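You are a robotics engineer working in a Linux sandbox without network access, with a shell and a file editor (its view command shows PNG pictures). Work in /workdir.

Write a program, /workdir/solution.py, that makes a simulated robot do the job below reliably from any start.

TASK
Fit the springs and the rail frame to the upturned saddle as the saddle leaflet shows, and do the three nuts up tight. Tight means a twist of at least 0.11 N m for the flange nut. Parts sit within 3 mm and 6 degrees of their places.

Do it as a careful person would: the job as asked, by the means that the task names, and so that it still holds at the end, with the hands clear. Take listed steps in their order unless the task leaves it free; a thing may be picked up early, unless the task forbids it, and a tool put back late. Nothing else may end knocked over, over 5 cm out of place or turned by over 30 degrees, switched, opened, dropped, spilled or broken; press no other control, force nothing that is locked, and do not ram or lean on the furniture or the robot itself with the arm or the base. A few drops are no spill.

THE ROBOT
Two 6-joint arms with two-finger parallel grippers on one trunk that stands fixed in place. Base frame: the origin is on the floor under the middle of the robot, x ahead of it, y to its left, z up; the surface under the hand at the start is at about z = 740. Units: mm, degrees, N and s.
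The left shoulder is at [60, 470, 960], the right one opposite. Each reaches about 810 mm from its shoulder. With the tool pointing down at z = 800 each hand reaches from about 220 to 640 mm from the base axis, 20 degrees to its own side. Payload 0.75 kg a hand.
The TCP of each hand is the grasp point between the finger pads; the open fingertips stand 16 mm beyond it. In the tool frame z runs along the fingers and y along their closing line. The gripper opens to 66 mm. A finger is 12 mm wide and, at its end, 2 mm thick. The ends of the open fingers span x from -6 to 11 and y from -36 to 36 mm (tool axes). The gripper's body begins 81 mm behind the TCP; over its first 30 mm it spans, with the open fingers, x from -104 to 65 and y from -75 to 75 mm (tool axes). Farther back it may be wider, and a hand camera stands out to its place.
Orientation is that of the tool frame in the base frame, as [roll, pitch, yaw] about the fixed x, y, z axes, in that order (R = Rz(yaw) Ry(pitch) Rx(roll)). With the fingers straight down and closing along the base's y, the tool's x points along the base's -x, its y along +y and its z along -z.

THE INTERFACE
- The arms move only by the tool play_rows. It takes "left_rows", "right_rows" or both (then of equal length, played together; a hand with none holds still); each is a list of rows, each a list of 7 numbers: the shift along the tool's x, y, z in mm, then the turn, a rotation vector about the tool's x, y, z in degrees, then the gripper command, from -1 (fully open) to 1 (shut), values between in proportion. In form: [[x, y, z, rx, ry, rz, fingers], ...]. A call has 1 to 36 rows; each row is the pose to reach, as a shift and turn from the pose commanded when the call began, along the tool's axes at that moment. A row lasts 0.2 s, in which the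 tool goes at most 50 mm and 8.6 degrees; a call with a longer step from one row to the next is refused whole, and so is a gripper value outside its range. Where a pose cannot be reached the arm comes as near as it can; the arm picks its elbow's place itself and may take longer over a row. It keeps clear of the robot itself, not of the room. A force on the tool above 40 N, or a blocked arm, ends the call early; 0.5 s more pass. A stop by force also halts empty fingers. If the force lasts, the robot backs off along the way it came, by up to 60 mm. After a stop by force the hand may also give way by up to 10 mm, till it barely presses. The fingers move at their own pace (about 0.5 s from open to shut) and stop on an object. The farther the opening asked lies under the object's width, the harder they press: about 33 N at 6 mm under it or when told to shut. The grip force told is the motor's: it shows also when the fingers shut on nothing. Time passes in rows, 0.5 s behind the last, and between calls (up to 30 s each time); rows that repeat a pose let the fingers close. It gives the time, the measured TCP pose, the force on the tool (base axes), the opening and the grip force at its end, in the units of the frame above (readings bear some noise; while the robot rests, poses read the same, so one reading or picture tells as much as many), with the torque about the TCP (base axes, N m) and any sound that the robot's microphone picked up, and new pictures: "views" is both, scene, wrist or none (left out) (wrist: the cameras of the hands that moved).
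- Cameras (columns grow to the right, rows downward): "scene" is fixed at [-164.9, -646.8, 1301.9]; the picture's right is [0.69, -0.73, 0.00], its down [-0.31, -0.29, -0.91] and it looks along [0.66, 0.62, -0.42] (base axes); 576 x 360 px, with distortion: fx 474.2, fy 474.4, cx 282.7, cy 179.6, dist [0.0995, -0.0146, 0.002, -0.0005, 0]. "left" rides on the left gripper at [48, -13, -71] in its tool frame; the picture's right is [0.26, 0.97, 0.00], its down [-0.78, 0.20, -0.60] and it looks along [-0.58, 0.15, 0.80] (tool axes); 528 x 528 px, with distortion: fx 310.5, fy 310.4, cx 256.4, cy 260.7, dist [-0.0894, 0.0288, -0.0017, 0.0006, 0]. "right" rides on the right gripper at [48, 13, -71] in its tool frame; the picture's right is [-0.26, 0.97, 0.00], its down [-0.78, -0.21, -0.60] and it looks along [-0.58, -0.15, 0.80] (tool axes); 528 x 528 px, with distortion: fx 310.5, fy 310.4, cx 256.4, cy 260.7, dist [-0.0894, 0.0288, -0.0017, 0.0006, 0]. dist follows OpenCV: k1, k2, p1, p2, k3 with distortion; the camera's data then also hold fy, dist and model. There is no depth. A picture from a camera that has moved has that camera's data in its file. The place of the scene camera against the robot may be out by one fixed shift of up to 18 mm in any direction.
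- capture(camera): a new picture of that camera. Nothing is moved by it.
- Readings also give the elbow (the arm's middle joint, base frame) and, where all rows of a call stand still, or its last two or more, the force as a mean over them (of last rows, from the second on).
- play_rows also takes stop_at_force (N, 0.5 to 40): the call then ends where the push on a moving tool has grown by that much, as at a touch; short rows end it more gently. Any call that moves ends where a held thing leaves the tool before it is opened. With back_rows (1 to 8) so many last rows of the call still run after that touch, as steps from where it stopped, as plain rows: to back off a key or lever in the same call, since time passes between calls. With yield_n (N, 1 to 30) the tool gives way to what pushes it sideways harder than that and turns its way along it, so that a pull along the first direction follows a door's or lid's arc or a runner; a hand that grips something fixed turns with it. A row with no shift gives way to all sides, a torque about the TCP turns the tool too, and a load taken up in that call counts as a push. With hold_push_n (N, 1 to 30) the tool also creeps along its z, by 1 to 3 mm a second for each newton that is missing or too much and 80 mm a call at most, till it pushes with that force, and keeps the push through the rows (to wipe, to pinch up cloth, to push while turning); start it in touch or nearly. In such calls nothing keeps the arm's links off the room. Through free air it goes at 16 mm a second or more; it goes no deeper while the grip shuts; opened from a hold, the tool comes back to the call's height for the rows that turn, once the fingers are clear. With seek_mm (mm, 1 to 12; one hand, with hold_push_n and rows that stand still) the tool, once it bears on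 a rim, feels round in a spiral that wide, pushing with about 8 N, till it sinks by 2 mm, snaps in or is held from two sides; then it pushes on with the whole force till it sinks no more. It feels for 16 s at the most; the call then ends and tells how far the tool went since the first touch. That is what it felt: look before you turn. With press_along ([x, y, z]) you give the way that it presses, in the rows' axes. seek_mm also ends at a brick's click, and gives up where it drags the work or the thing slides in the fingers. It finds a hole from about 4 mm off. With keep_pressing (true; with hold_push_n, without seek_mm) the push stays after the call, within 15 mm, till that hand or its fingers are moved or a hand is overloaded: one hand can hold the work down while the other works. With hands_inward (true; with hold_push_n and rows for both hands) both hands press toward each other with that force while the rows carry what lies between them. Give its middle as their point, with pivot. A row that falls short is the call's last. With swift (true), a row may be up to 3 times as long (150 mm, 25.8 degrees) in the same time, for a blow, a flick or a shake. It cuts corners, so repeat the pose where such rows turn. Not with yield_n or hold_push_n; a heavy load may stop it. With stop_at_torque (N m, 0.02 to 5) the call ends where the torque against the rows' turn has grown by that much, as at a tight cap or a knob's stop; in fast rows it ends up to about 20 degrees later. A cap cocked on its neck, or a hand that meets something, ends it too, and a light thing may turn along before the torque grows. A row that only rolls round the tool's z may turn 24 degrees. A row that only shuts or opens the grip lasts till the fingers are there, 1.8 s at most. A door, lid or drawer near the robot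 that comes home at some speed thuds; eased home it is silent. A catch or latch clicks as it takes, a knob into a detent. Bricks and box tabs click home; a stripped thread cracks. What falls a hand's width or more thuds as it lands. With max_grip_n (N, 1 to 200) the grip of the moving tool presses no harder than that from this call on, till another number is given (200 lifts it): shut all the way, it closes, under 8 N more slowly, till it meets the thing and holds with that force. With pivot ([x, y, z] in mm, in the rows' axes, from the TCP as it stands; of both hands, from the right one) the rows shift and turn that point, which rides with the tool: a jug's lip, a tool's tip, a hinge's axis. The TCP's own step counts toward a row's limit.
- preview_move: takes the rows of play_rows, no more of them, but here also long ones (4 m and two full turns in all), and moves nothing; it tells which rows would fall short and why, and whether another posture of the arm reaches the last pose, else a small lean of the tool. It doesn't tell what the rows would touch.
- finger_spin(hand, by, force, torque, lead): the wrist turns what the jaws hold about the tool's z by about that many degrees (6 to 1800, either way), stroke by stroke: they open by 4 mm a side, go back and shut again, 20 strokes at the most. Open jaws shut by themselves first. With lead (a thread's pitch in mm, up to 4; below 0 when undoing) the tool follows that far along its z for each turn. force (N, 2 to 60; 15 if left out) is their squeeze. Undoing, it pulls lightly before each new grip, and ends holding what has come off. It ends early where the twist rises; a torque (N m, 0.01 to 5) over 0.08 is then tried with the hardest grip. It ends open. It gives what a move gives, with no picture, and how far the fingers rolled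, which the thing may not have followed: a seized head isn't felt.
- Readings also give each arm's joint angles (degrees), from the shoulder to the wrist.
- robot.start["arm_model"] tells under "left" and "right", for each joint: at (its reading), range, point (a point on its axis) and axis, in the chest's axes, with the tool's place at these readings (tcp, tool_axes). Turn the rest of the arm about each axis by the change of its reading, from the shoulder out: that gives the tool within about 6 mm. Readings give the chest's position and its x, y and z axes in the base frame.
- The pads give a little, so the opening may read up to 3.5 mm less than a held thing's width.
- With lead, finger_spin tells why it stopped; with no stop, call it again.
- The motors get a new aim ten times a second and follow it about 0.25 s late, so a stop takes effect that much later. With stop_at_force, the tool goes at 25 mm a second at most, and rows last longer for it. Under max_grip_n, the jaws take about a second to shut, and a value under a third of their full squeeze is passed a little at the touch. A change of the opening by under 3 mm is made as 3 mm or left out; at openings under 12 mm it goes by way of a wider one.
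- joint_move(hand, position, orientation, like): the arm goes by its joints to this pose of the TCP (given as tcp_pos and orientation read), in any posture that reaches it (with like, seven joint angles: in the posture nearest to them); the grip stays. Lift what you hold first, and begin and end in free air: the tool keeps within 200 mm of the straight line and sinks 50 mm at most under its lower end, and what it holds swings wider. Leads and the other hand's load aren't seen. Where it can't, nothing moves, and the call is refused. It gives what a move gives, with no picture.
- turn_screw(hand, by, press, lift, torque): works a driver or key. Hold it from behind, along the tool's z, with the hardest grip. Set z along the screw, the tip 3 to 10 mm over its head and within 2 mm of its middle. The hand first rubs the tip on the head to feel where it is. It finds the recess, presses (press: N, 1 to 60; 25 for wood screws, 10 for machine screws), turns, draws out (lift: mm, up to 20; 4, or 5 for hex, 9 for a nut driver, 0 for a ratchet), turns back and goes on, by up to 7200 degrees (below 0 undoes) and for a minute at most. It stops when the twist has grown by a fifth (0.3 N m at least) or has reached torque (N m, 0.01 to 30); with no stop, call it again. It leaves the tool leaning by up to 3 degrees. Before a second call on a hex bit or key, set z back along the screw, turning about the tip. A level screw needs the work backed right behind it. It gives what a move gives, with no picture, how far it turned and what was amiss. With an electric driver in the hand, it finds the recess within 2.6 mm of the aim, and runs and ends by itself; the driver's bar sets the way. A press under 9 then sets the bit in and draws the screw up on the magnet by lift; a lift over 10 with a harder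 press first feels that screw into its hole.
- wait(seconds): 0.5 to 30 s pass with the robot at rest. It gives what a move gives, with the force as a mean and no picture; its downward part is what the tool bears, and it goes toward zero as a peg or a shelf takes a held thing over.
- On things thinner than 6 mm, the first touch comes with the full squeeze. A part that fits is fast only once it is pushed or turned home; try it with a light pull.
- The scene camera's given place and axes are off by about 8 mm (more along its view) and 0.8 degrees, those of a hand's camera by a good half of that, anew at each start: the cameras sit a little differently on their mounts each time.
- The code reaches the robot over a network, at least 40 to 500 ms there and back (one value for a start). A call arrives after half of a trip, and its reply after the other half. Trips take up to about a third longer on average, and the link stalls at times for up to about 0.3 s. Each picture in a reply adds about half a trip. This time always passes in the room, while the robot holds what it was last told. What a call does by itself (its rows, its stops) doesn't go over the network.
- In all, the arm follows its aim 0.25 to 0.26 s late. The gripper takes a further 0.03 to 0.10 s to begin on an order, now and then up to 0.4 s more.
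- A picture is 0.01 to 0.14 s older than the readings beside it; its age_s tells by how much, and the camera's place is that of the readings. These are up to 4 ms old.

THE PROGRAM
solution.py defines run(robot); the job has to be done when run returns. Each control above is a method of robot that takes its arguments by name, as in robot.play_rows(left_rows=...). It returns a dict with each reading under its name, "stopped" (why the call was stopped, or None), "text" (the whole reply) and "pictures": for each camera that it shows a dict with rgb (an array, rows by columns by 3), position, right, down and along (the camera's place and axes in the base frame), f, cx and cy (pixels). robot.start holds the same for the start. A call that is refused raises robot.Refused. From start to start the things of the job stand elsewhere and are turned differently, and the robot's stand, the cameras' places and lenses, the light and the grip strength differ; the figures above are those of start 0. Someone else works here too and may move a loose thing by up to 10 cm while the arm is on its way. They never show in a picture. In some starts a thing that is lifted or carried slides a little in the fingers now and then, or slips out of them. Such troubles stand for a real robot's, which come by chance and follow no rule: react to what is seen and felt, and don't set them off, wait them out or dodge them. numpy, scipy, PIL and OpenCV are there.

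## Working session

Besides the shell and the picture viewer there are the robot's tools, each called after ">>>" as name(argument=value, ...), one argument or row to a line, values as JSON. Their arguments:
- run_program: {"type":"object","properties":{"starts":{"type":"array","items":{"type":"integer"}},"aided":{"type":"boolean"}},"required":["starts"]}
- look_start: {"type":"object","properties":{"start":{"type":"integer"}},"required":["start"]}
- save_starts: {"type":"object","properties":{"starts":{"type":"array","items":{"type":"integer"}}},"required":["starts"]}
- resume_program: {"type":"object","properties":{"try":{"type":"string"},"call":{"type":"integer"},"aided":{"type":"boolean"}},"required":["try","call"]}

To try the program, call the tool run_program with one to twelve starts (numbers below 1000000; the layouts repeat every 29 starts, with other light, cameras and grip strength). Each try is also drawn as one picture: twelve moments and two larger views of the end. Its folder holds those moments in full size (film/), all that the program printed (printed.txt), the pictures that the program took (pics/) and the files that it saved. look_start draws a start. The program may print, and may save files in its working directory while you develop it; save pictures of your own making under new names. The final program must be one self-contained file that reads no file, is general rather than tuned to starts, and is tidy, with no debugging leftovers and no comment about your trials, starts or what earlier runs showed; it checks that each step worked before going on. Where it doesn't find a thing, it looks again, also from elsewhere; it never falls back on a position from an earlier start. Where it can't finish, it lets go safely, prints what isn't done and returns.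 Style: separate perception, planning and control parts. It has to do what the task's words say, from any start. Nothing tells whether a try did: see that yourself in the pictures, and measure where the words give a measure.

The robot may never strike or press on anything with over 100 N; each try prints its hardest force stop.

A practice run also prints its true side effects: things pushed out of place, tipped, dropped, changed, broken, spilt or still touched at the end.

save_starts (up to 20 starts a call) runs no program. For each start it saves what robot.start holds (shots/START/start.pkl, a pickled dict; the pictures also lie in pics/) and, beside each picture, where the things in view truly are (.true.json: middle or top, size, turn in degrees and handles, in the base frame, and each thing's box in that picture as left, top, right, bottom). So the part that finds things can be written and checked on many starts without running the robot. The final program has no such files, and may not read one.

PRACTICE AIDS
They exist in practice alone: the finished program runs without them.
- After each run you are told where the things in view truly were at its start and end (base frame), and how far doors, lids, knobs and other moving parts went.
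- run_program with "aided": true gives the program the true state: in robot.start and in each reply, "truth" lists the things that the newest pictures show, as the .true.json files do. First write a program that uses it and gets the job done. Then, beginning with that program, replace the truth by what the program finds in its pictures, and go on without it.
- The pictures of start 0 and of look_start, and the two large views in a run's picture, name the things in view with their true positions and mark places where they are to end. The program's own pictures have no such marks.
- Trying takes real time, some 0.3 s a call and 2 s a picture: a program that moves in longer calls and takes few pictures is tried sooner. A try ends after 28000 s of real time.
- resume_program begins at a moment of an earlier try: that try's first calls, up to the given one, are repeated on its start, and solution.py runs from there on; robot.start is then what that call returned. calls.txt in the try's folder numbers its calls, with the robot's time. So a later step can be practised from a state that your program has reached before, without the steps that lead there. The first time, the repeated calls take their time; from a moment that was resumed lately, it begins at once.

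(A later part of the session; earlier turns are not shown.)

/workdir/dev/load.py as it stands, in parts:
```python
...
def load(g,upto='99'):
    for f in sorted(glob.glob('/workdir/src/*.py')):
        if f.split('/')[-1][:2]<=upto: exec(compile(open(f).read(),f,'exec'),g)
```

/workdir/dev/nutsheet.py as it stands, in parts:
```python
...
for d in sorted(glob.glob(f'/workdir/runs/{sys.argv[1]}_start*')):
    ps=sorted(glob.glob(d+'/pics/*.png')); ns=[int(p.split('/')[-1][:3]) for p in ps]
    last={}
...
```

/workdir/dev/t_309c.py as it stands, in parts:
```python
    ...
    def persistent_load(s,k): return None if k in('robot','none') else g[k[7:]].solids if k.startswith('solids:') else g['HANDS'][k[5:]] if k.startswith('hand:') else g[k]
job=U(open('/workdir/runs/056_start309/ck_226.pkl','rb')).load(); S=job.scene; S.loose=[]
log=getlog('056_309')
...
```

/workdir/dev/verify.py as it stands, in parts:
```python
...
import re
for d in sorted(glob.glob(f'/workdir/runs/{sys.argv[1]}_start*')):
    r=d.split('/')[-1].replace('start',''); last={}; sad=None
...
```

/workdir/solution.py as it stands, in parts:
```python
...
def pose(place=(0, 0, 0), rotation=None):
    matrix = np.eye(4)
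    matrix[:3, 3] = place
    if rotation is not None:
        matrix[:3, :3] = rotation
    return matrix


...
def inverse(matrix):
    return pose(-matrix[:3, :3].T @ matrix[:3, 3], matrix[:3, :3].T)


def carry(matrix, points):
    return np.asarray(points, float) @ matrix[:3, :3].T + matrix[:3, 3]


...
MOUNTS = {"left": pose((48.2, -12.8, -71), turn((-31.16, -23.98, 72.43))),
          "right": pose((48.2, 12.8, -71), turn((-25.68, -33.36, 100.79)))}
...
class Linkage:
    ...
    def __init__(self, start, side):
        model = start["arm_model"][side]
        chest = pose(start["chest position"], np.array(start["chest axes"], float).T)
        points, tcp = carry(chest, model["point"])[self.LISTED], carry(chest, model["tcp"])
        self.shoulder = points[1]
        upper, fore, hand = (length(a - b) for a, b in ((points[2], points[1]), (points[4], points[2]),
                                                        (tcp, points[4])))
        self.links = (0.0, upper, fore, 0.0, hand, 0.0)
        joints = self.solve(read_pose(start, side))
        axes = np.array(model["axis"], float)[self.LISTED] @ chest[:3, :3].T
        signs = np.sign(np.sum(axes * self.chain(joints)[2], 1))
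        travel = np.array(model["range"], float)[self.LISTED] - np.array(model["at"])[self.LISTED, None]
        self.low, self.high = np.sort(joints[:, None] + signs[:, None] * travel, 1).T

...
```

>>> run_program(
  starts=[309,321,322,323,324,325,326,327,328,329,330,331],
)

```text
start 309: the program ran to its end; ended at 1252 s after 421 calls; force stops 0; side effects: none; picture: runs/057_start309/film.png
truly, at the start (base frame, mm): spring cup middle [335.0, 150.0, 761.0], turned -90.0 degrees; spring cup middle [335.0, 290.0, 757.0], turned -90.0 degrees; large coil spring middle [410.0, 218.0, 779.0], turned -21.0 degrees; spring cup middle [410.0, 150.0, 761.0], turned -90.0 degrees; spring cup middle [410.0, 290.0, 757.0], turned -90.0 degrees; large coil spring middle [259.0, 185.0, 770.0], turned -44.0 degrees; small nose spring middle [463.0, 133.0, 769.0], turned -20.0 degrees; rail frame middle [377.0, -313.0, 764.0], turned 104.0 degrees; cross brace middle [500.0, 245.0, 760.0], turned -90.0 degrees; flange nut middle [505.0, -217.0, 762.0], turned -90.0 degrees; flange nut middle [505.0, -279.0, 762.0], turned -90.0 degrees; flange nut middle [505.0, -341.0, 762.0], turned -90.0 degrees; saddle top middle [405.0, -35.0, 805.0], turned -90.0 degrees; saddle board middle [430.0, -40.0, 764.0], turned -90.0 degrees
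truly, at the end (base frame, mm): spring cup middle [465.0, 40.0, 776.0], turned -77.0 degrees; spring cup middle [345.0, 43.0, 833.0], turned -106.0 degrees; large coil spring middle [464.0, 40.0, 805.0], turned -10.0 degrees; spring cup middle [344.0, 43.0, 776.0], turned -61.0 degrees; large coil spring middle [344.0, 44.0, 805.0], turned -46.0 degrees; small nose spring middle [401.0, -128.0, 792.0], turned 9.0 degrees; rail frame middle [402.0, -44.0, 837.0], turned -91.0 degrees; cross brace middle [404.0, 42.0, 843.0], turned -1.0 degrees; flange nut middle [345.0, 43.0, 851.0], turned -151.0 degrees; cage nut middle [540.0, -630.0, 761.0], turned -90.0 degrees; dust shield middle [605.0, -565.0, 759.0], turned -90.0 degrees; saddle leaflet middle [700.0, -315.0, 873.0], turned -90.0 degrees; saddle board middle [428.0, -39.0, 764.0], turned -90.0 degrees
Setback: the left arm was stopped on its way (stopped in row 7 (left hand): the held thing left the tool; the commanded pose is now the measured one).
The flange nut on the far stud is tight: the twist reads 0.28 N m.
The flange nut on the near stud is tight: the twist reads 0.32 N m.
The flange nut on the nose stud is tight: the twist reads 0.32 N m.
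The saddle is assembled and its three nuts are tight.

start 321: the program ran to its end; ended at 1413 s after 454 calls; force stops 0; side effects: none; picture: runs/057_start321/film.png
truly, at the start (base frame, mm): spring cup middle [385.0, 100.0, 761.0], turned -90.0 degrees; spring cup middle [385.0, 240.0, 757.0], turned -90.0 degrees; large coil spring middle [310.0, 68.0, 770.0], turned -90.0 degrees; spring cup middle [460.0, 100.0, 761.0], turned -90.0 degrees; spring cup middle [460.0, 240.0, 757.0], turned -90.0 degrees; large coil spring middle [460.0, 170.0, 779.0], turned -90.0 degrees; small nose spring middle [348.0, 297.0, 760.0], turned 52.0 degrees; rail frame middle [393.0, -383.0, 764.0], turned -86.0 degrees; cross brace middle [550.0, 195.0, 760.0], turned -90.0 degrees; flange nut middle [555.0, -267.0, 762.0], turned -90.0 degrees; flange nut middle [555.0, -329.0, 762.0], turned -90.0 degrees; flange nut middle [555.0, -391.0, 762.0], turned -90.0 degrees; saddle top middle [455.0, -85.0, 805.0], turned -90.0 degrees; saddle board middle [480.0, -90.0, 764.0], turned -90.0 degrees
truly, at the end (base frame, mm): spring cup middle [516.0, -10.0, 776.0], turned -104.0 degrees; spring cup middle [396.0, -7.0, 833.0], turned -141.0 degrees; large coil spring middle [515.0, -10.0, 805.0], turned -91.0 degrees; spring cup middle [516.0, -10.0, 833.0], turned -165.0 degrees; small nose spring middle [452.0, -178.0, 792.0], turned -37.0 degrees; rail frame middle [454.0, -93.0, 837.0], turned -91.0 degrees; cross brace middle [456.0, -7.0, 843.0], turned -1.0 degrees; flange nut middle [516.0, -9.0, 851.0], turned -122.0 degrees; flange nut middle [453.0, -178.0, 821.0], turned -97.0 degrees; saddle board middle [480.0, -89.0, 764.0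], turned -90.0 degrees; saddle top middle [455.0, -83.0, 805.0], turned -91.0 degrees
The flange nut on the far stud is tight: the twist reads 0.28 N m.
The flange nut on the near stud is tight: the twist reads 0.26 N m.
The flange nut on the nose stud is tight: the twist reads 0.30 N m.
The saddle is assembled and its three nuts are tight.

start 322: the program ran to its end; ended at 1175 s after 420 calls; force stops 0; side effects: none; picture: runs/057_start322/film.png
truly, at the start (base frame, mm): spring cup middle [385.0, 250.0, 761.0], turned -90.0 degrees; spring cup middle [385.0, 390.0, 757.0], turned -90.0 degrees; large coil spring middle [313.0, 443.0, 770.0], turned 91.0 degrees; spring cup middle [460.0, 250.0, 761.0], turned -90.0 degrees; spring cup middle [460.0, 390.0, 757.0], turned -90.0 degrees; large coil spring middle [460.0, 320.0, 779.0], turned -90.0 degrees; small nose spring middle [301.0, 27.0, 751.0], turned -90.0 degrees; rail frame middle [425.0, -199.0, 773.0], turned -98.0 degrees; cross brace middle [550.0, 345.0, 760.0], turned -90.0 degrees; flange nut middle [555.0, -117.0, 762.0], turned -90.0 degrees; flange nut middle [555.0, -179.0, 762.0], turned -90.0 degrees; flange nut middle [555.0, -241.0, 762.0], turned -90.0 degrees; saddle top middle [455.0, 65.0, 805.0], turned -90.0 degrees; saddle board middle [480.0, 60.0, 764.0], turned -90.0 degrees
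truly, at the end (base frame, mm): spring cup middle [393.0, 141.0, 776.0], turned -89.0 degrees; spring cup middle [513.0, 139.0, 833.0], turned -121.0 degrees; large coil spring middle [393.0, 142.0, 805.0], turned 46.0 degrees; spring cup middle [513.0, 140.0, 776.0], turned 1.0 degrees; spring cup middle [393.0, 141.0, 833.0], turned -121.0 degrees; large coil spring middle [514.0, 140.0, 805.0], turned -105.0 degrees; small nose spring middle [451.0, -29.0, 792.0], turned -90.0 degrees; rail frame middle [452.0, 55.0, 837.0], turned -91.0 degrees; cross brace middle [453.0, 141.0, 843.0], turned -1.0 degrees; flange nut middle [451.0, -29.0, 821.0], turned -82.0 degrees; flange nut middle [513.0, 140.0, 851.0], turned -151.0 degrees; flange nut middle [393.0, 142.0, 851.0], turned -125.0 degrees; cage nut middle [590.0, -465.0, 761.0], turned -90.0 degrees; saddle top middle [452.0, 65.0, 805.0], turned -91.0 degrees; cage nut middle [590.0, -530.0, 761.0], turned -90.0 degrees; dust shield middle [655.0, -465.0, 759.0], turned -90.0 degrees
Setback: the flange nut is not where it was.
The flange nut on the far stud is tight: the twist reads 0.27 N m.
The flange nut on the near stud is tight: the twist reads 0.29 N m.
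The flange nut on the nose stud is tight: the twist reads 0.29 N m.
The saddle is assembled and its three nuts are tight.

start 323: the program ran to its end; ended at 1164 s after 402 calls; force stops 0; side effects: none; picture: runs/057_start323/film.png
truly, at the start (base frame, mm): spring cup middle [385.0, 100.0, 761.0], turned -90.0 degrees; spring cup middle [385.0, 240.0, 757.0], turned -90.0 degrees; large coil spring middle [305.0, 63.0, 770.0], turned -152.0 degrees; spring cup middle [460.0, 100.0, 761.0], turned -90.0 degrees; spring cup middle [460.0, 240.0, 757.0], turned -90.0 degrees; large coil spring middle [460.0, 170.0, 779.0], turned -90.0 degrees; small nose spring middle [621.0, -160.0, 769.0], turned -157.0 degrees; rail frame middle [399.0, -333.0, 764.0], turned -174.0 degrees; cross brace middle [550.0, 195.0, 760.0], turned -90.0 degrees; flange nut middle [555.0, -267.0, 762.0], turned -90.0 degrees; flange nut middle [555.0, -329.0, 762.0], turned -90.0 degrees; flange nut middle [555.0, -391.0, 762.0], turned -90.0 degrees; saddle top middle [455.0, -85.0, 805.0], turned -90.0 degrees; saddle board middle [480.0, -90.0, 764.0], turned -90.0 degrees
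truly, at the end (base frame, mm): spring cup middle [513.0, -10.0, 776.0], turned -170.0 degrees; spring cup middle [393.0, -9.0, 833.0], turned -125.0 degrees; large coil spring middle [513.0, -11.0, 805.0], turned -152.0 degrees; spring cup middle [393.0, -9.0, 776.0], turned -43.0 degrees; spring cup middle [513.0, -10.0, 833.0], turned -45.0 degrees; large coil spring middle [393.0, -8.0, 805.0], turned -105.0 degrees; rail frame middle [452.0, -95.0, 837.0], turned -90.0 degrees; cross brace middle [453.0, -8.0, 843.0], turned 0.0 degrees; saddle board middle [480.0, -90.0, 764.0], turned -90.0 degrees; saddle top middle [453.0, -85.0, 805.0], turned -90.0 degrees; cage nut middle [590.0, -615.0, 761.0], turned -90.0 degrees
The flange nut on the far stud is tight: the twist reads 0.28 N m.
The flange nut on the near stud is tight: the twist reads 0.25 N m.
The flange nut on the nose stud is tight: the twist reads 0.33 N m.
The saddle is assembled and its three nuts are tight.

start 324: the program ran to its end; ended at 1421 s after 514 calls; force stops 0; side effects: none; picture: runs/057_start324/film.png
truly, at the start (base frame, mm): spring cup middle [435.0, 250.0, 761.0], turned -90.0 degrees; spring cup middle [435.0, 390.0, 757.0], turned -90.0 degrees; large coil spring middle [356.0, 142.0, 770.0], turned 74.0 degrees; spring cup middle [510.0, 250.0, 761.0], turned -90.0 degrees; spring cup middle [510.0, 390.0, 757.0], turned -90.0 degrees; large coil spring middle [493.0, 458.0, 770.0], turned 64.0 degrees; small nose spring middle [655.0, 104.0, 769.0], turned 84.0 degrees; rail frame middle [459.0, -209.0, 763.0], turned 48.0 degrees; cross brace middle [600.0, 345.0, 760.0], turned -90.0 degrees; flange nut middle [605.0, -117.0,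 762.0], turned -90.0 degrees; flange nut middle [605.0, -179.0, 762.0], turned -90.0 degrees; flange nut middle [605.0, -241.0, 762.0], turned -90.0 degrees; saddle top middle [505.0, 65.0, 805.0], turned -90.0 degrees; saddle board middle [530.0, 60.0, 764.0], turned -90.0 degrees
truly, at the end (base frame, mm): spring cup middle [440.0, 138.0, 776.0], turned -89.0 degrees; spring cup middle [440.0, 138.0, 833.0], turned -158.0 degrees; large coil spring middle [559.0, 138.0, 805.0], turned 59.0 degrees; spring cup middle [560.0, 138.0, 776.0], turned -16.0 degrees; spring cup middle [560.0, 137.0, 833.0], turned -150.0 degrees; large coil spring middle [439.0, 138.0, 805.0], turned 21.0 degrees; small nose spring middle [500.0, -32.0, 792.0], turned 74.0 degrees; rail frame middle [500.0, 52.0, 837.0], turned -90.0 degrees; cross brace middle [500.0, 139.0, 843.0], turned 0.0 degrees; flange nut middle [560.0, 138.0, 851.0], turned 178.0 degrees; flange nut middle [440.0, 138.0, 851.0], turned 121.0 degrees; saddle top middle [500.0, 63.0, 805.0], turned -90.0 degrees; cage nut middle [640.0, -465.0, 761.0], turned -90.0 degrees
The flange nut on the far stud is tight: the twist reads 0.27 N m.
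The flange nut on the near stud is tight: the twist reads 0.28 N m.
The flange nut on the nose stud is tight: the twist reads 0.24 N m.
The saddle is assembled and its three nuts are tight.

start 325: the program ran to its end; ended at 1197 s after 414 calls; force stops 0; side effects: none; picture: runs/057_start325/film.png
truly, at the start (base frame, mm): spring cup middle [385.0, 100.0, 761.0], turned -90.0 degrees; spring cup middle [385.0, 240.0, 757.0], turned -90.0 degrees; large coil spring middle [304.0, -56.0, 770.0], turned -98.0 degrees; spring cup middle [460.0, 100.0, 761.0], turned -90.0 degrees; spring cup middle [460.0, 240.0, 757.0], turned -90.0 degrees; large coil spring middle [300.0, 142.0, 770.0], turned -4.0 degrees; small nose spring middle [327.0, 301.0, 760.0], turned -116.0 degrees; rail frame middle [396.0, -323.0, 762.0], turned 16.0 degrees; cross brace middle [550.0, 195.0, 760.0], turned -90.0 degrees; flange nut middle [555.0, -267.0, 762.0], turned -90.0 degrees; flange nut middle [555.0, -329.0, 762.0], turned -90.0 degrees; flange nut middle [555.0, -391.0, 762.0], turned -90.0 degrees; saddle top middle [455.0, -85.0, 805.0], turned -90.0 degrees; saddle board middle [480.0, -90.0, 764.0], turned -90.0 degrees
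truly, at the end (base frame, mm): spring cup middle [513.0, -10.0, 776.0], turned -121.0 degrees; spring cup middle [393.0, -9.0, 833.0], turned -60.0 degrees; large coil spring middle [393.0, -10.0, 805.0], turned -113.0 degrees; spring cup middle [513.0, -10.0, 833.0], turned -45.0 degrees; large coil spring middle [512.0, -11.0, 805.0], turned -19.0 degrees; small nose spring middle [451.0, -180.0, 792.0], turned 174.0 degrees; rail frame middle [452.0, -96.0, 837.0], turned -91.0 degrees; cross brace middle [452.0, -9.0, 843.0], turned 0.0 degrees; flange nut middle [452.0, -180.0, 821.0], turned -110.0 degrees; flange nut middle [513.0, -10.0, 851.0], turned -180.0 degrees; saddle board middle [479.0, -91.0, 764.0], turned -90.0 degrees; saddle top middle [453.0, -85.0, 805.0], turned -90.0 degrees
The flange nut on the far stud is tight: the twist reads 0.26 N m.
The flange nut on the near stud is tight: the twist reads 0.28 N m.
The flange nut on the nose stud is tight: the twist reads 0.30 N m.
The saddle is assembled and its three nuts are tight.

start 326: the program ran to its end; ended at 1278 s after 452 calls; force stops 0; side effects: none; picture: runs/057_start326/film.png
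truly, at the start (base frame, mm): spring cup middle [435.0, 200.0, 761.0], turned -90.0 degrees; spring cup middle [435.0, 340.0, 757.0], turned -90.0 degrees; large coil spring middle [435.0, 270.0, 779.0], turned -90.0 degrees; spring cup middle [510.0, 200.0, 761.0], turned -90.0 degrees; spring cup middle [510.0, 340.0, 757.0], turned -90.0 degrees; large coil spring middle [354.0, 223.0, 770.0], turned 103.0 degrees; small nose spring middle [483.0, 258.0, 769.0], turned 170.0 degrees; rail frame middle [482.0, -266.0, 764.0], turned 177.0 degrees; cross brace middle [600.0, 295.0, 760.0], turned -90.0 degrees; flange nut middle [605.0, -167.0, 762.0], turned -90.0 degrees; flange nut middle [605.0, -229.0, 762.0], turned -90.0 degrees; flange nut middle [605.0, -291.0, 762.0], turned -90.0 degrees; saddle top middle [505.0, 15.0, 805.0], turned -90.0 degrees; saddle board middle [530.0, 10.0, 764.0], turned -90.0 degrees
truly, at the end (base frame, mm): spring cup middle [443.0, 91.0, 776.0], turned -61.0 degrees; spring cup middle [443.0, 91.0, 833.0], turned -120.0 degrees; large coil spring middle [562.0, 89.0, 805.0], turned -137.0 degrees; spring cup middle [562.0, 89.0, 776.0], turned -31.0 degrees; spring cup middle [562.0, 89.0, 833.0], turned -61.0 degrees; large coil spring middle [442.0, 91.0, 805.0], turned 101.0 degrees; small nose spring middle [501.0, -80.0, 792.0], turned -170.0 degrees; rail frame middle [501.0, 4.0, 837.0], turned -91.0 degrees; cross brace middle [503.0, 91.0, 843.0], turned -1.0 degrees; flange nut middle [563.0, 89.0, 851.0], turned 167.0 degrees; flange nut middle [443.0, 90.0, 851.0], turned -90.0 degrees; cage nut middle [640.0, -515.0, 761.0], turned -90.0 degrees
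The flange nut on the far stud is tight: the twist reads 0.27 N m.
The flange nut on the near stud is tight: the twist reads 0.25 N m.
The flange nut on the nose stud is tight: the twist reads 0.28 N m.
The saddle is assembled and its three nuts are tight.

start 327: the program ran to its end; ended at 1134 s after 353 calls; force stops 0; side effects: none; picture: runs/057_start327/film.png
truly, at the start (base frame, mm): spring cup middle [385.0, 200.0, 761.0], turned -90.0 degrees; spring cup middle [385.0, 340.0, 757.0], turned -90.0 degrees; large coil spring middle [468.0, 401.0, 770.0], turned -83.0 degrees; spring cup middle [460.0, 200.0, 761.0], turned -90.0 degrees; spring cup middle [460.0, 340.0, 757.0], turned -90.0 degrees; large coil spring middle [605.0, 304.0, 779.0], turned 117.0 degrees; small nose spring middle [611.0, 71.0, 769.0], turned -168.0 degrees; rail frame middle [361.0, -266.0, 763.0], turned 84.0 degrees; cross brace middle [550.0, 295.0, 760.0], turned -90.0 degrees; flange nut middle [555.0, -167.0, 762.0], turned -90.0 degrees; flange nut middle [555.0, -229.0, 762.0], turned -90.0 degrees; flange nut middle [555.0, -291.0, 762.0], turned -90.0 degrees; saddle top middle [455.0, 15.0, 805.0], turned -90.0 degrees; saddle board middle [480.0, 10.0, 764.0], turned -90.0 degrees
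truly, at the end (base frame, mm): spring cup middle [395.0, 93.0, 776.0], turned -75.0 degrees; spring cup middle [515.0, 90.0, 833.0], turned -31.0 degrees; large coil spring middle [394.0, 93.0, 805.0], turned -117.0 degrees; spring cup middle [515.0, 90.0, 776.0], turned -1.0 degrees; spring cup middle [395.0, 93.0, 833.0], turned -121.0 degrees; large coil spring middle [514.0, 90.0, 805.0], turned 99.0 degrees; small nose spring middle [452.0, -78.0, 792.0], turned -179.0 degrees; rail frame middle [453.0, 6.0, 837.0], turned -91.0 degrees; cross brace middle [455.0, 92.0, 843.0], turned -1.0 degrees; flange nut middle [515.0, 90.0, 851.0], turned 134.0 degrees; flange nut middle [452.0, -78.0, 821.0], turned -110.0 degrees; flange nut middle [395.0, 93.0, 851.0], turned -115.0 degrees; cage nut middle [590.0, -515.0, 761.0], turned -90.0 degrees; saddle top middle [454.0, 16.0, 805.0], turned -91.0 degrees
The flange nut on the far stud is tight: the twist reads 0.27 N m.
The flange nut on the near stud is tight: the twist reads 0.29 N m.
The flange nut on the nose stud is tight: the twist reads 0.30 N m.
The saddle is assembled and its three nuts are tight.

start 328: the program ran to its end; ended at 1250 s after 412 calls; force stops 0; side effects: none; picture: runs/057_start328/film.png
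truly, at the start (base frame, mm): spring cup middle [385.0, 100.0, 761.0], turned -90.0 degrees; spring cup middle [385.0, 240.0, 757.0], turned -90.0 degrees; large coil spring middle [304.0, -136.0, 770.0], turned 164.0 degrees; spring cup middle [460.0, 100.0, 761.0], turned -90.0 degrees; spring cup middle [460.0, 240.0, 757.0], turned -90.0 degrees; large coil spring middle [309.0, 207.0, 770.0], turned 24.0 degrees; small nose spring middle [308.0, 37.0, 760.0], turned 124.0 degrees; rail frame middle [440.0, -341.0, 782.0], turned -90.0 degrees; cross brace middle [550.0, 195.0, 760.0], turned -90.0 degrees; flange nut middle [555.0, -267.0, 762.0], turned -90.0 degrees; flange nut middle [555.0, -329.0, 762.0], turned -90.0 degrees; flange nut middle [555.0, -391.0, 762.0], turned -90.0 degrees; saddle top middle [455.0, -85.0, 805.0], turned -90.0 degrees; saddle board middle [480.0, -90.0, 764.0], turned -90.0 degrees
truly, at the end (base frame, mm): spring cup middle [512.0, -9.0, 776.0], turned -120.0 degrees; spring cup middle [392.0, -9.0, 833.0], turned -165.0 degrees; large coil spring middle [512.0, -9.0, 805.0], turned 178.0 degrees; spring cup middle [393.0, -9.0, 776.0], turned -73.0 degrees; spring cup middle [513.0, -9.0, 833.0], turned -165.0 degrees; large coil spring middle [392.0, -9.0, 805.0], turned -35.0 degrees; small nose spring middle [453.0, -179.0, 792.0], turned 73.0 degrees; rail frame middle [453.0, -95.0, 837.0], turned -90.0 degrees; cross brace middle [452.0, -8.0, 843.0], turned 0.0 degrees; flange nut middle [453.0, -179.0, 821.0], turned -110.0 degrees; flange nut middle [393.0, -9.0, 851.0], turned -141.0 degrees; saddle board middle [480.0, -90.0, 764.0], turned -90.0 degrees; saddle top middle [453.0, -85.0, 805.0], turned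 -90.0 degrees; cage nut middle [590.0, -615.0, 761.0], turned -90.0 degrees
Setback: the nose spring is not where it was.
Setback: the flange nut on the nose stud is not seen in its place.
The flange nut on the far stud is tight: the twist reads 0.26 N m.
The flange nut on the near stud is tight: the twist reads 0.27 N m.
The flange nut on the nose stud is tight: the twist reads 0.30 N m.
The saddle is assembled and its three nuts are tight.

start 329: the program ran to its end; ended at 1307 s after 408 calls; force stops 0; side effects: none; picture: runs/057_start329/film.png
truly, at the start (base frame, mm): spring cup middle [335.0, 150.0, 761.0], turned -90.0 degrees; spring cup middle [335.0, 290.0, 757.0], turned -90.0 degrees; large coil spring middle [365.0, 218.0, 779.0], turned 46.0 degrees; spring cup middle [410.0, 150.0, 761.0], turned -90.0 degrees; spring cup middle [410.0, 290.0, 757.0], turned -90.0 degrees; large coil spring middle [295.0, 353.0, 770.0], turned 177.0 degrees; small nose spring middle [557.0, -102.0, 769.0], turned -159.0 degrees; rail frame middle [359.0, -346.0, 761.0], turned 36.0 degrees; cross brace middle [500.0, 245.0, 760.0], turned -90.0 degrees; flange nut middle [505.0, -217.0, 762.0], turned -90.0 degrees; flange nut middle [505.0, -279.0, 762.0], turned -90.0 degrees; flange nut middle [505.0, -341.0, 762.0], turned -90.0 degrees; saddle top middle [405.0, -35.0, 805.0], turned -90.0 degrees; saddle board middle [430.0, -40.0, 764.0], turned -90.0 degrees
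truly, at the end (base frame, mm): spring cup middle [343.0, 42.0, 776.0], turned 5.0 degrees; spring cup middle [463.0, 40.0, 833.0], turned -166.0 degrees; large coil spring middle [463.0, 40.0, 805.0], turned 14.0 degrees; spring cup middle [463.0, 40.0, 776.0], turned -44.0 degrees; spring cup middle [343.0, 42.0, 833.0], turned -120.0 degrees; large coil spring middle [342.0, 42.0, 805.0], turned 154.0 degrees; small nose spring middle [402.0, -129.0, 792.0], turned -148.0 degrees; rail frame middle [402.0, -44.0, 837.0], turned -91.0 degrees; cross brace middle [403.0, 42.0, 843.0], turned -1.0 degrees; flange nut middle [464.0, 40.0, 851.0], turned 99.0 degrees; flange nut middle [344.0, 42.0, 851.0], turned -156.0 degrees; flange nut middle [402.0, -129.0, 821.0], turned -128.0 degrees; cage nut middle [540.0, -565.0, 761.0], turned -90.0 degrees; cage nut middle [540.0, -630.0, 761.0], turned -90.0 degrees; dust shield middle [605.0, -565.0, 759.0], turned -90.0 degrees; saddle leaflet middle [700.0, -315.0, 873.0], turned -90.0 degrees
Setback: the large spring is not where it was.
The flange nut on the far stud is tight: the twist reads 0.26 N m.
The flange nut on the near stud is tight: the twist reads 0.35 N m.
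The flange nut on the nose stud is tight: the twist reads 0.28 N m.
The saddle is assembled and its three nuts are tight.

start 330: the program ran to its end; ended at 1137 s after 363 calls; force stops 0; side effects: none; picture: runs/057_start330/film.png
truly, at the start (base frame, mm): spring cup middle [385.0, 200.0, 761.0], turned -90.0 degrees; spring cup middle [385.0, 340.0, 757.0], turned -90.0 degrees; large coil spring middle [600.0, 357.0, 779.0], turned 5.0 degrees; spring cup middle [460.0, 200.0, 761.0], turned -90.0 degrees; spring cup middle [460.0, 340.0, 757.0], turned -90.0 degrees; large coil spring middle [460.0, 270.0, 779.0], turned -90.0 degrees; small nose spring middle [600.0, 156.0, 769.0], turned 172.0 degrees; rail frame middle [440.0, -241.0, 782.0], turned -90.0 degrees; cross brace middle [550.0, 295.0, 760.0], turned -90.0 degrees; flange nut middle [555.0, -167.0, 762.0], turned -90.0 degrees; flange nut middle [555.0, -229.0, 762.0], turned -90.0 degrees; flange nut middle [555.0, -291.0, 762.0], turned -90.0 degrees; saddle top middle [455.0, 15.0, 805.0], turned -90.0 degrees; saddle board middle [480.0, 10.0, 764.0], turned -90.0 degrees
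truly, at the end (base frame, mm): spring cup middle [394.0, 90.0, 776.0], turned -72.0 degrees; spring cup middle [513.0, 90.0, 833.0], turned -45.0 degrees; large coil spring middle [513.0, 91.0, 805.0], turned -25.0 degrees; spring cup middle [514.0, 90.0, 776.0], turned 14.0 degrees; spring cup middle [394.0, 90.0, 833.0], turned -120.0 degrees; large coil spring middle [393.0, 91.0, 805.0], turned -105.0 degrees; small nose spring middle [454.0, -79.0, 792.0], turned -168.0 degrees; rail frame middle [453.0, 5.0, 837.0], turned -90.0 degrees; cross brace middle [453.0, 91.0, 843.0], turned 0.0 degrees; flange nut middle [514.0, 90.0, 851.0], turned 155.0 degrees; flange nut middle [454.0, -80.0, 821.0], turned -77.0 degrees; flange nut middle [394.0, 90.0, 851.0], turned -96.0 degrees; cage nut middle [590.0, -515.0, 761.0], turned -90.0 degrees; cage nut middle [590.0, -580.0, 761.0], turned -90.0 degrees; saddle top middle [454.0, 15.0, 805.0], turned -90.0 degrees; dust shield middle [655.0, -515.0, 759.0], turned -90.0 degrees
Setback: the nose spring is not where it was.
The flange nut on the far stud is tight: the twist reads 0.27 N m.
The flange nut on the near stud is tight: the twist reads 0.30 N m.
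The flange nut on the nose stud is tight: the twist reads 0.30 N m.
The saddle is assembled and its three nuts are tight.

start 331: the program ran to its end; ended at 1199 s after 377 calls; force stops 0; side effects: none; picture: runs/057_start331/film.png
truly, at the start (base frame, mm): spring cup middle [335.0, 150.0, 761.0], turned -90.0 degrees; spring cup middle [335.0, 290.0, 757.0], turned -90.0 degrees; large coil spring middle [258.0, 125.0, 770.0], turned 134.0 degrees; spring cup middle [410.0, 150.0, 761.0], turned -90.0 degrees; spring cup middle [410.0, 290.0, 757.0], turned -90.0 degrees; large coil spring middle [566.0, 22.0, 779.0], turned -142.0 degrees; small nose spring middle [563.0, 247.0, 769.0], turned 158.0 degrees; rail frame middle [344.0, -305.0, 764.0], turned -78.0 degrees; cross brace middle [500.0, 245.0, 760.0], turned -90.0 degrees; flange nut middle [505.0, -217.0, 762.0], turned -90.0 degrees; flange nut middle [505.0, -279.0, 762.0], turned -90.0 degrees; flange nut middle [505.0, -341.0, 762.0], turned -90.0 degrees; saddle top middle [405.0, -35.0, 805.0], turned -90.0 degrees; saddle board middle [430.0, -40.0, 764.0], turned -90.0 degrees
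truly, at the end (base frame, mm): spring cup middle [343.0, 41.0, 776.0], turned -91.0 degrees; spring cup middle [462.0, 40.0, 833.0], turned -165.0 degrees; large coil spring middle [462.0, 41.0, 805.0], turned 166.0 degrees; spring cup middle [462.0, 41.0, 776.0], turned -76.0 degrees; spring cup middle [343.0, 41.0, 833.0], turned -120.0 degrees; large coil spring middle [342.0, 41.0, 805.0], turned -111.0 degrees; small nose spring middle [402.0, -129.0, 792.0], turned 79.0 degrees; rail frame middle [402.0, -44.0, 837.0], turned -90.0 degrees; cross brace middle [402.0, 42.0, 843.0], turned 0.0 degrees; flange nut middle [463.0, 41.0, 851.0], turned -117.0 degrees; flange nut middle [402.0, -129.0, 821.0], turned -142.0 degrees; flange nut middle [343.0, 41.0, 851.0], turned -159.0 degrees; cage nut middle [540.0, -565.0, 761.0], turned -90.0 degrees; dust shield middle [605.0, -565.0, 759.0], turned -90.0 degrees; saddle leaflet middle [700.0, -315.0, 873.0], turned -90.0 degrees; saddle board middle [429.0, -40.0, 764.0], turned -90.0 degrees
The flange nut on the far stud is tight: the twist reads 0.33 N m.
The flange nut on the near stud is tight: the twist reads 0.31 N m.
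The flange nut on the nose stud is tight: the twist reads 0.27 N m.
The saddle is assembled and its three nuts are tight.
```

```bash
cd /workdir && cat > dev/nutsheet2.py <<'E'
# nutsheet2.py RUN OUT : the last picture at each of the three nuts
import sys, glob, json, cv2, numpy as np
sys.path.insert(0,'/workdir')
import solution as s
rows=[]
for d in sorted(glob.glob(f'/workdir/runs/{sys.argv[1]}_start*')):
    ps=[p for p in sorted(glob.glob(d+'/pics/*.png')) if 'scene' not in p]
    pick=[]; tips=[]
    for p in ps[::-1]:
        j=json.load(open(p[:-4]+'.json')); side='left' if 'left' in p else 'right'
        R=np.array([j['right'],j['down'],j['along']]).T; u,_,vt=np.linalg.svd(R)
        tip=s.carry(s.pose(j['position'],u@vt)@s.inverse(s.MOUNTS[side]),s.FINGERTIP)
        if all(np.linalg.norm(tip-t)>70 for t in tips): tips.append(tip); pick.append(p)
        if len(pick)==3: break
    for p in pick[::-1]:
        im=cv2.imread(p)[90:290,150:350].astype(np.float32); im=np.clip(im*min(3,220/np.percentile(im,98)),0,255).astype(np.uint8)
        im=cv2.resize(im,(250,250),interpolation=cv2.INTER_CUBIC)
        cv2.putText(im,d[-3:]+' '+p.split('/')[-1][:5],(4,18),0,0.55,(0,255,255),2); rows.append(im)
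while len(rows)%6: rows.append(np.zeros_like(rows[0]))
cv2.imwrite(sys.argv[2],np.vstack([np.hstack(rows[i:i+6]) for i in range(0,len(rows),6)]))
E
python3 dev/nutsheet2.py 057 tmp/a.png && python3 dev/nutsheet2.py 055 tmp/b.png; rm -rf __pycache__
```

```text
(no output)
```

View /workdir/tmp/a.png

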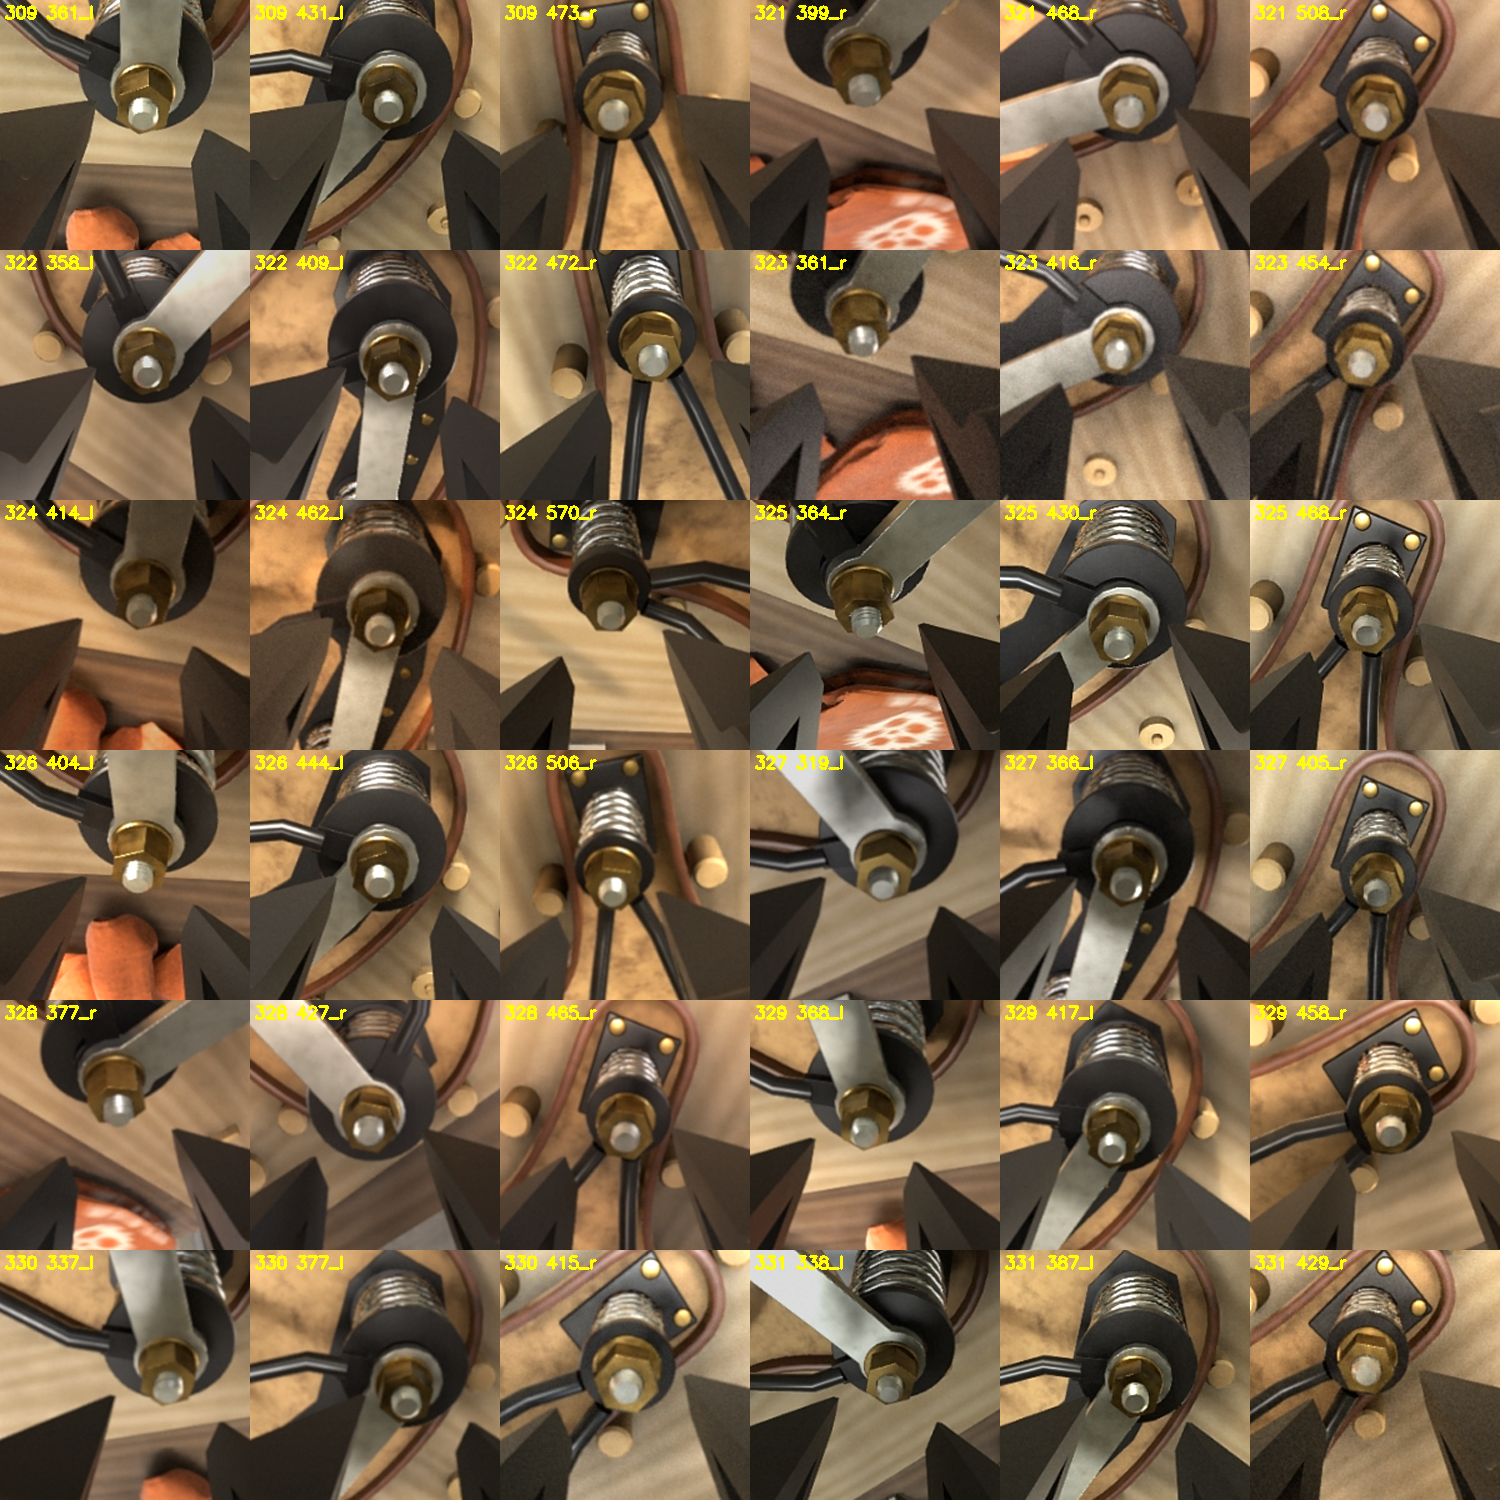

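View /workdir/tmp/b.png

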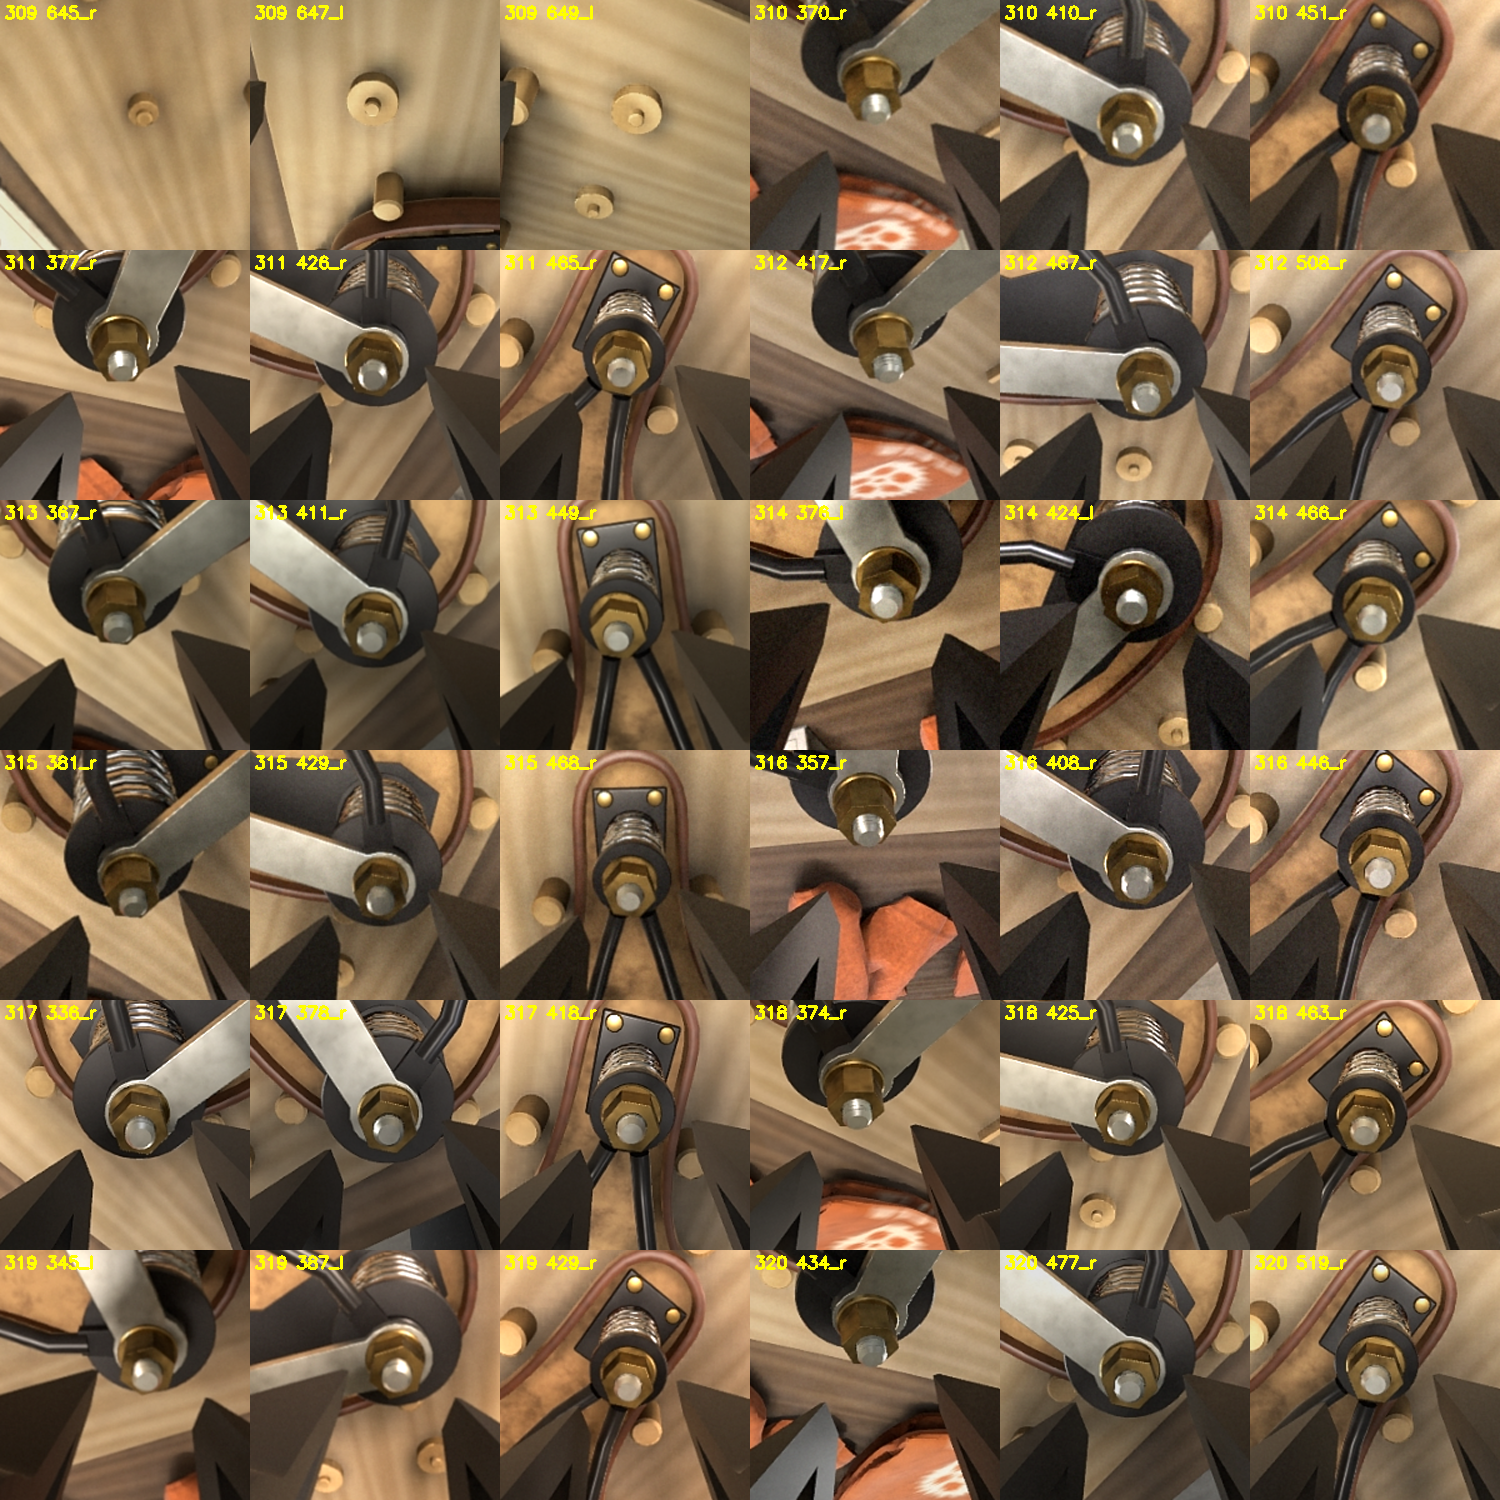

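```bash
cd /workdir && cmp solution.py old/solution_057.py && sed -n 1,40p solution.py && grep -nE "open\(|truth|pickle|json|imwrite|imread|start [0-9]|TODO|debug" solution.py
```

```text
"""Fits the cups, springs, rail frame and cross brace to an upturned saddle and tightens its three nuts.

Perception fits the outlines of known shapes to the edges in the hand cameras' pictures. That places the
parts, and also the hands, whose motor readings are several millimetres out.
Planning chooses the arm, the grip and the way for each part, by way of a rest on the board if need be.
Control carries out each move and checks it; after a setback the job looks again and retries the step.
"""

import copy
import itertools
from collections import namedtuple
from functools import cached_property

import cv2
import numpy as np
from scipy.interpolate import CubicSpline
from scipy.linalg import block_diag
from scipy.spatial import ConvexHull
from scipy.spatial.transform import Rotation


# ======================================================================================
# Geometry (mm and degrees; a pose is a 4 x 4 matrix)
# ======================================================================================

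X_AXIS, Y_AXIS, Z_AXIS = np.eye(3)


def unit(v):
    v = np.asarray(v, float)
    return v / np.maximum(np.linalg.norm(v, axis=-1, keepdims=True), 1e-9)


def length(v):
    return float(np.linalg.norm(v))


def turn(rotvec):
    return cv2.Rodrigues(np.radians(np.asarray(rotvec, float)))[0]
```

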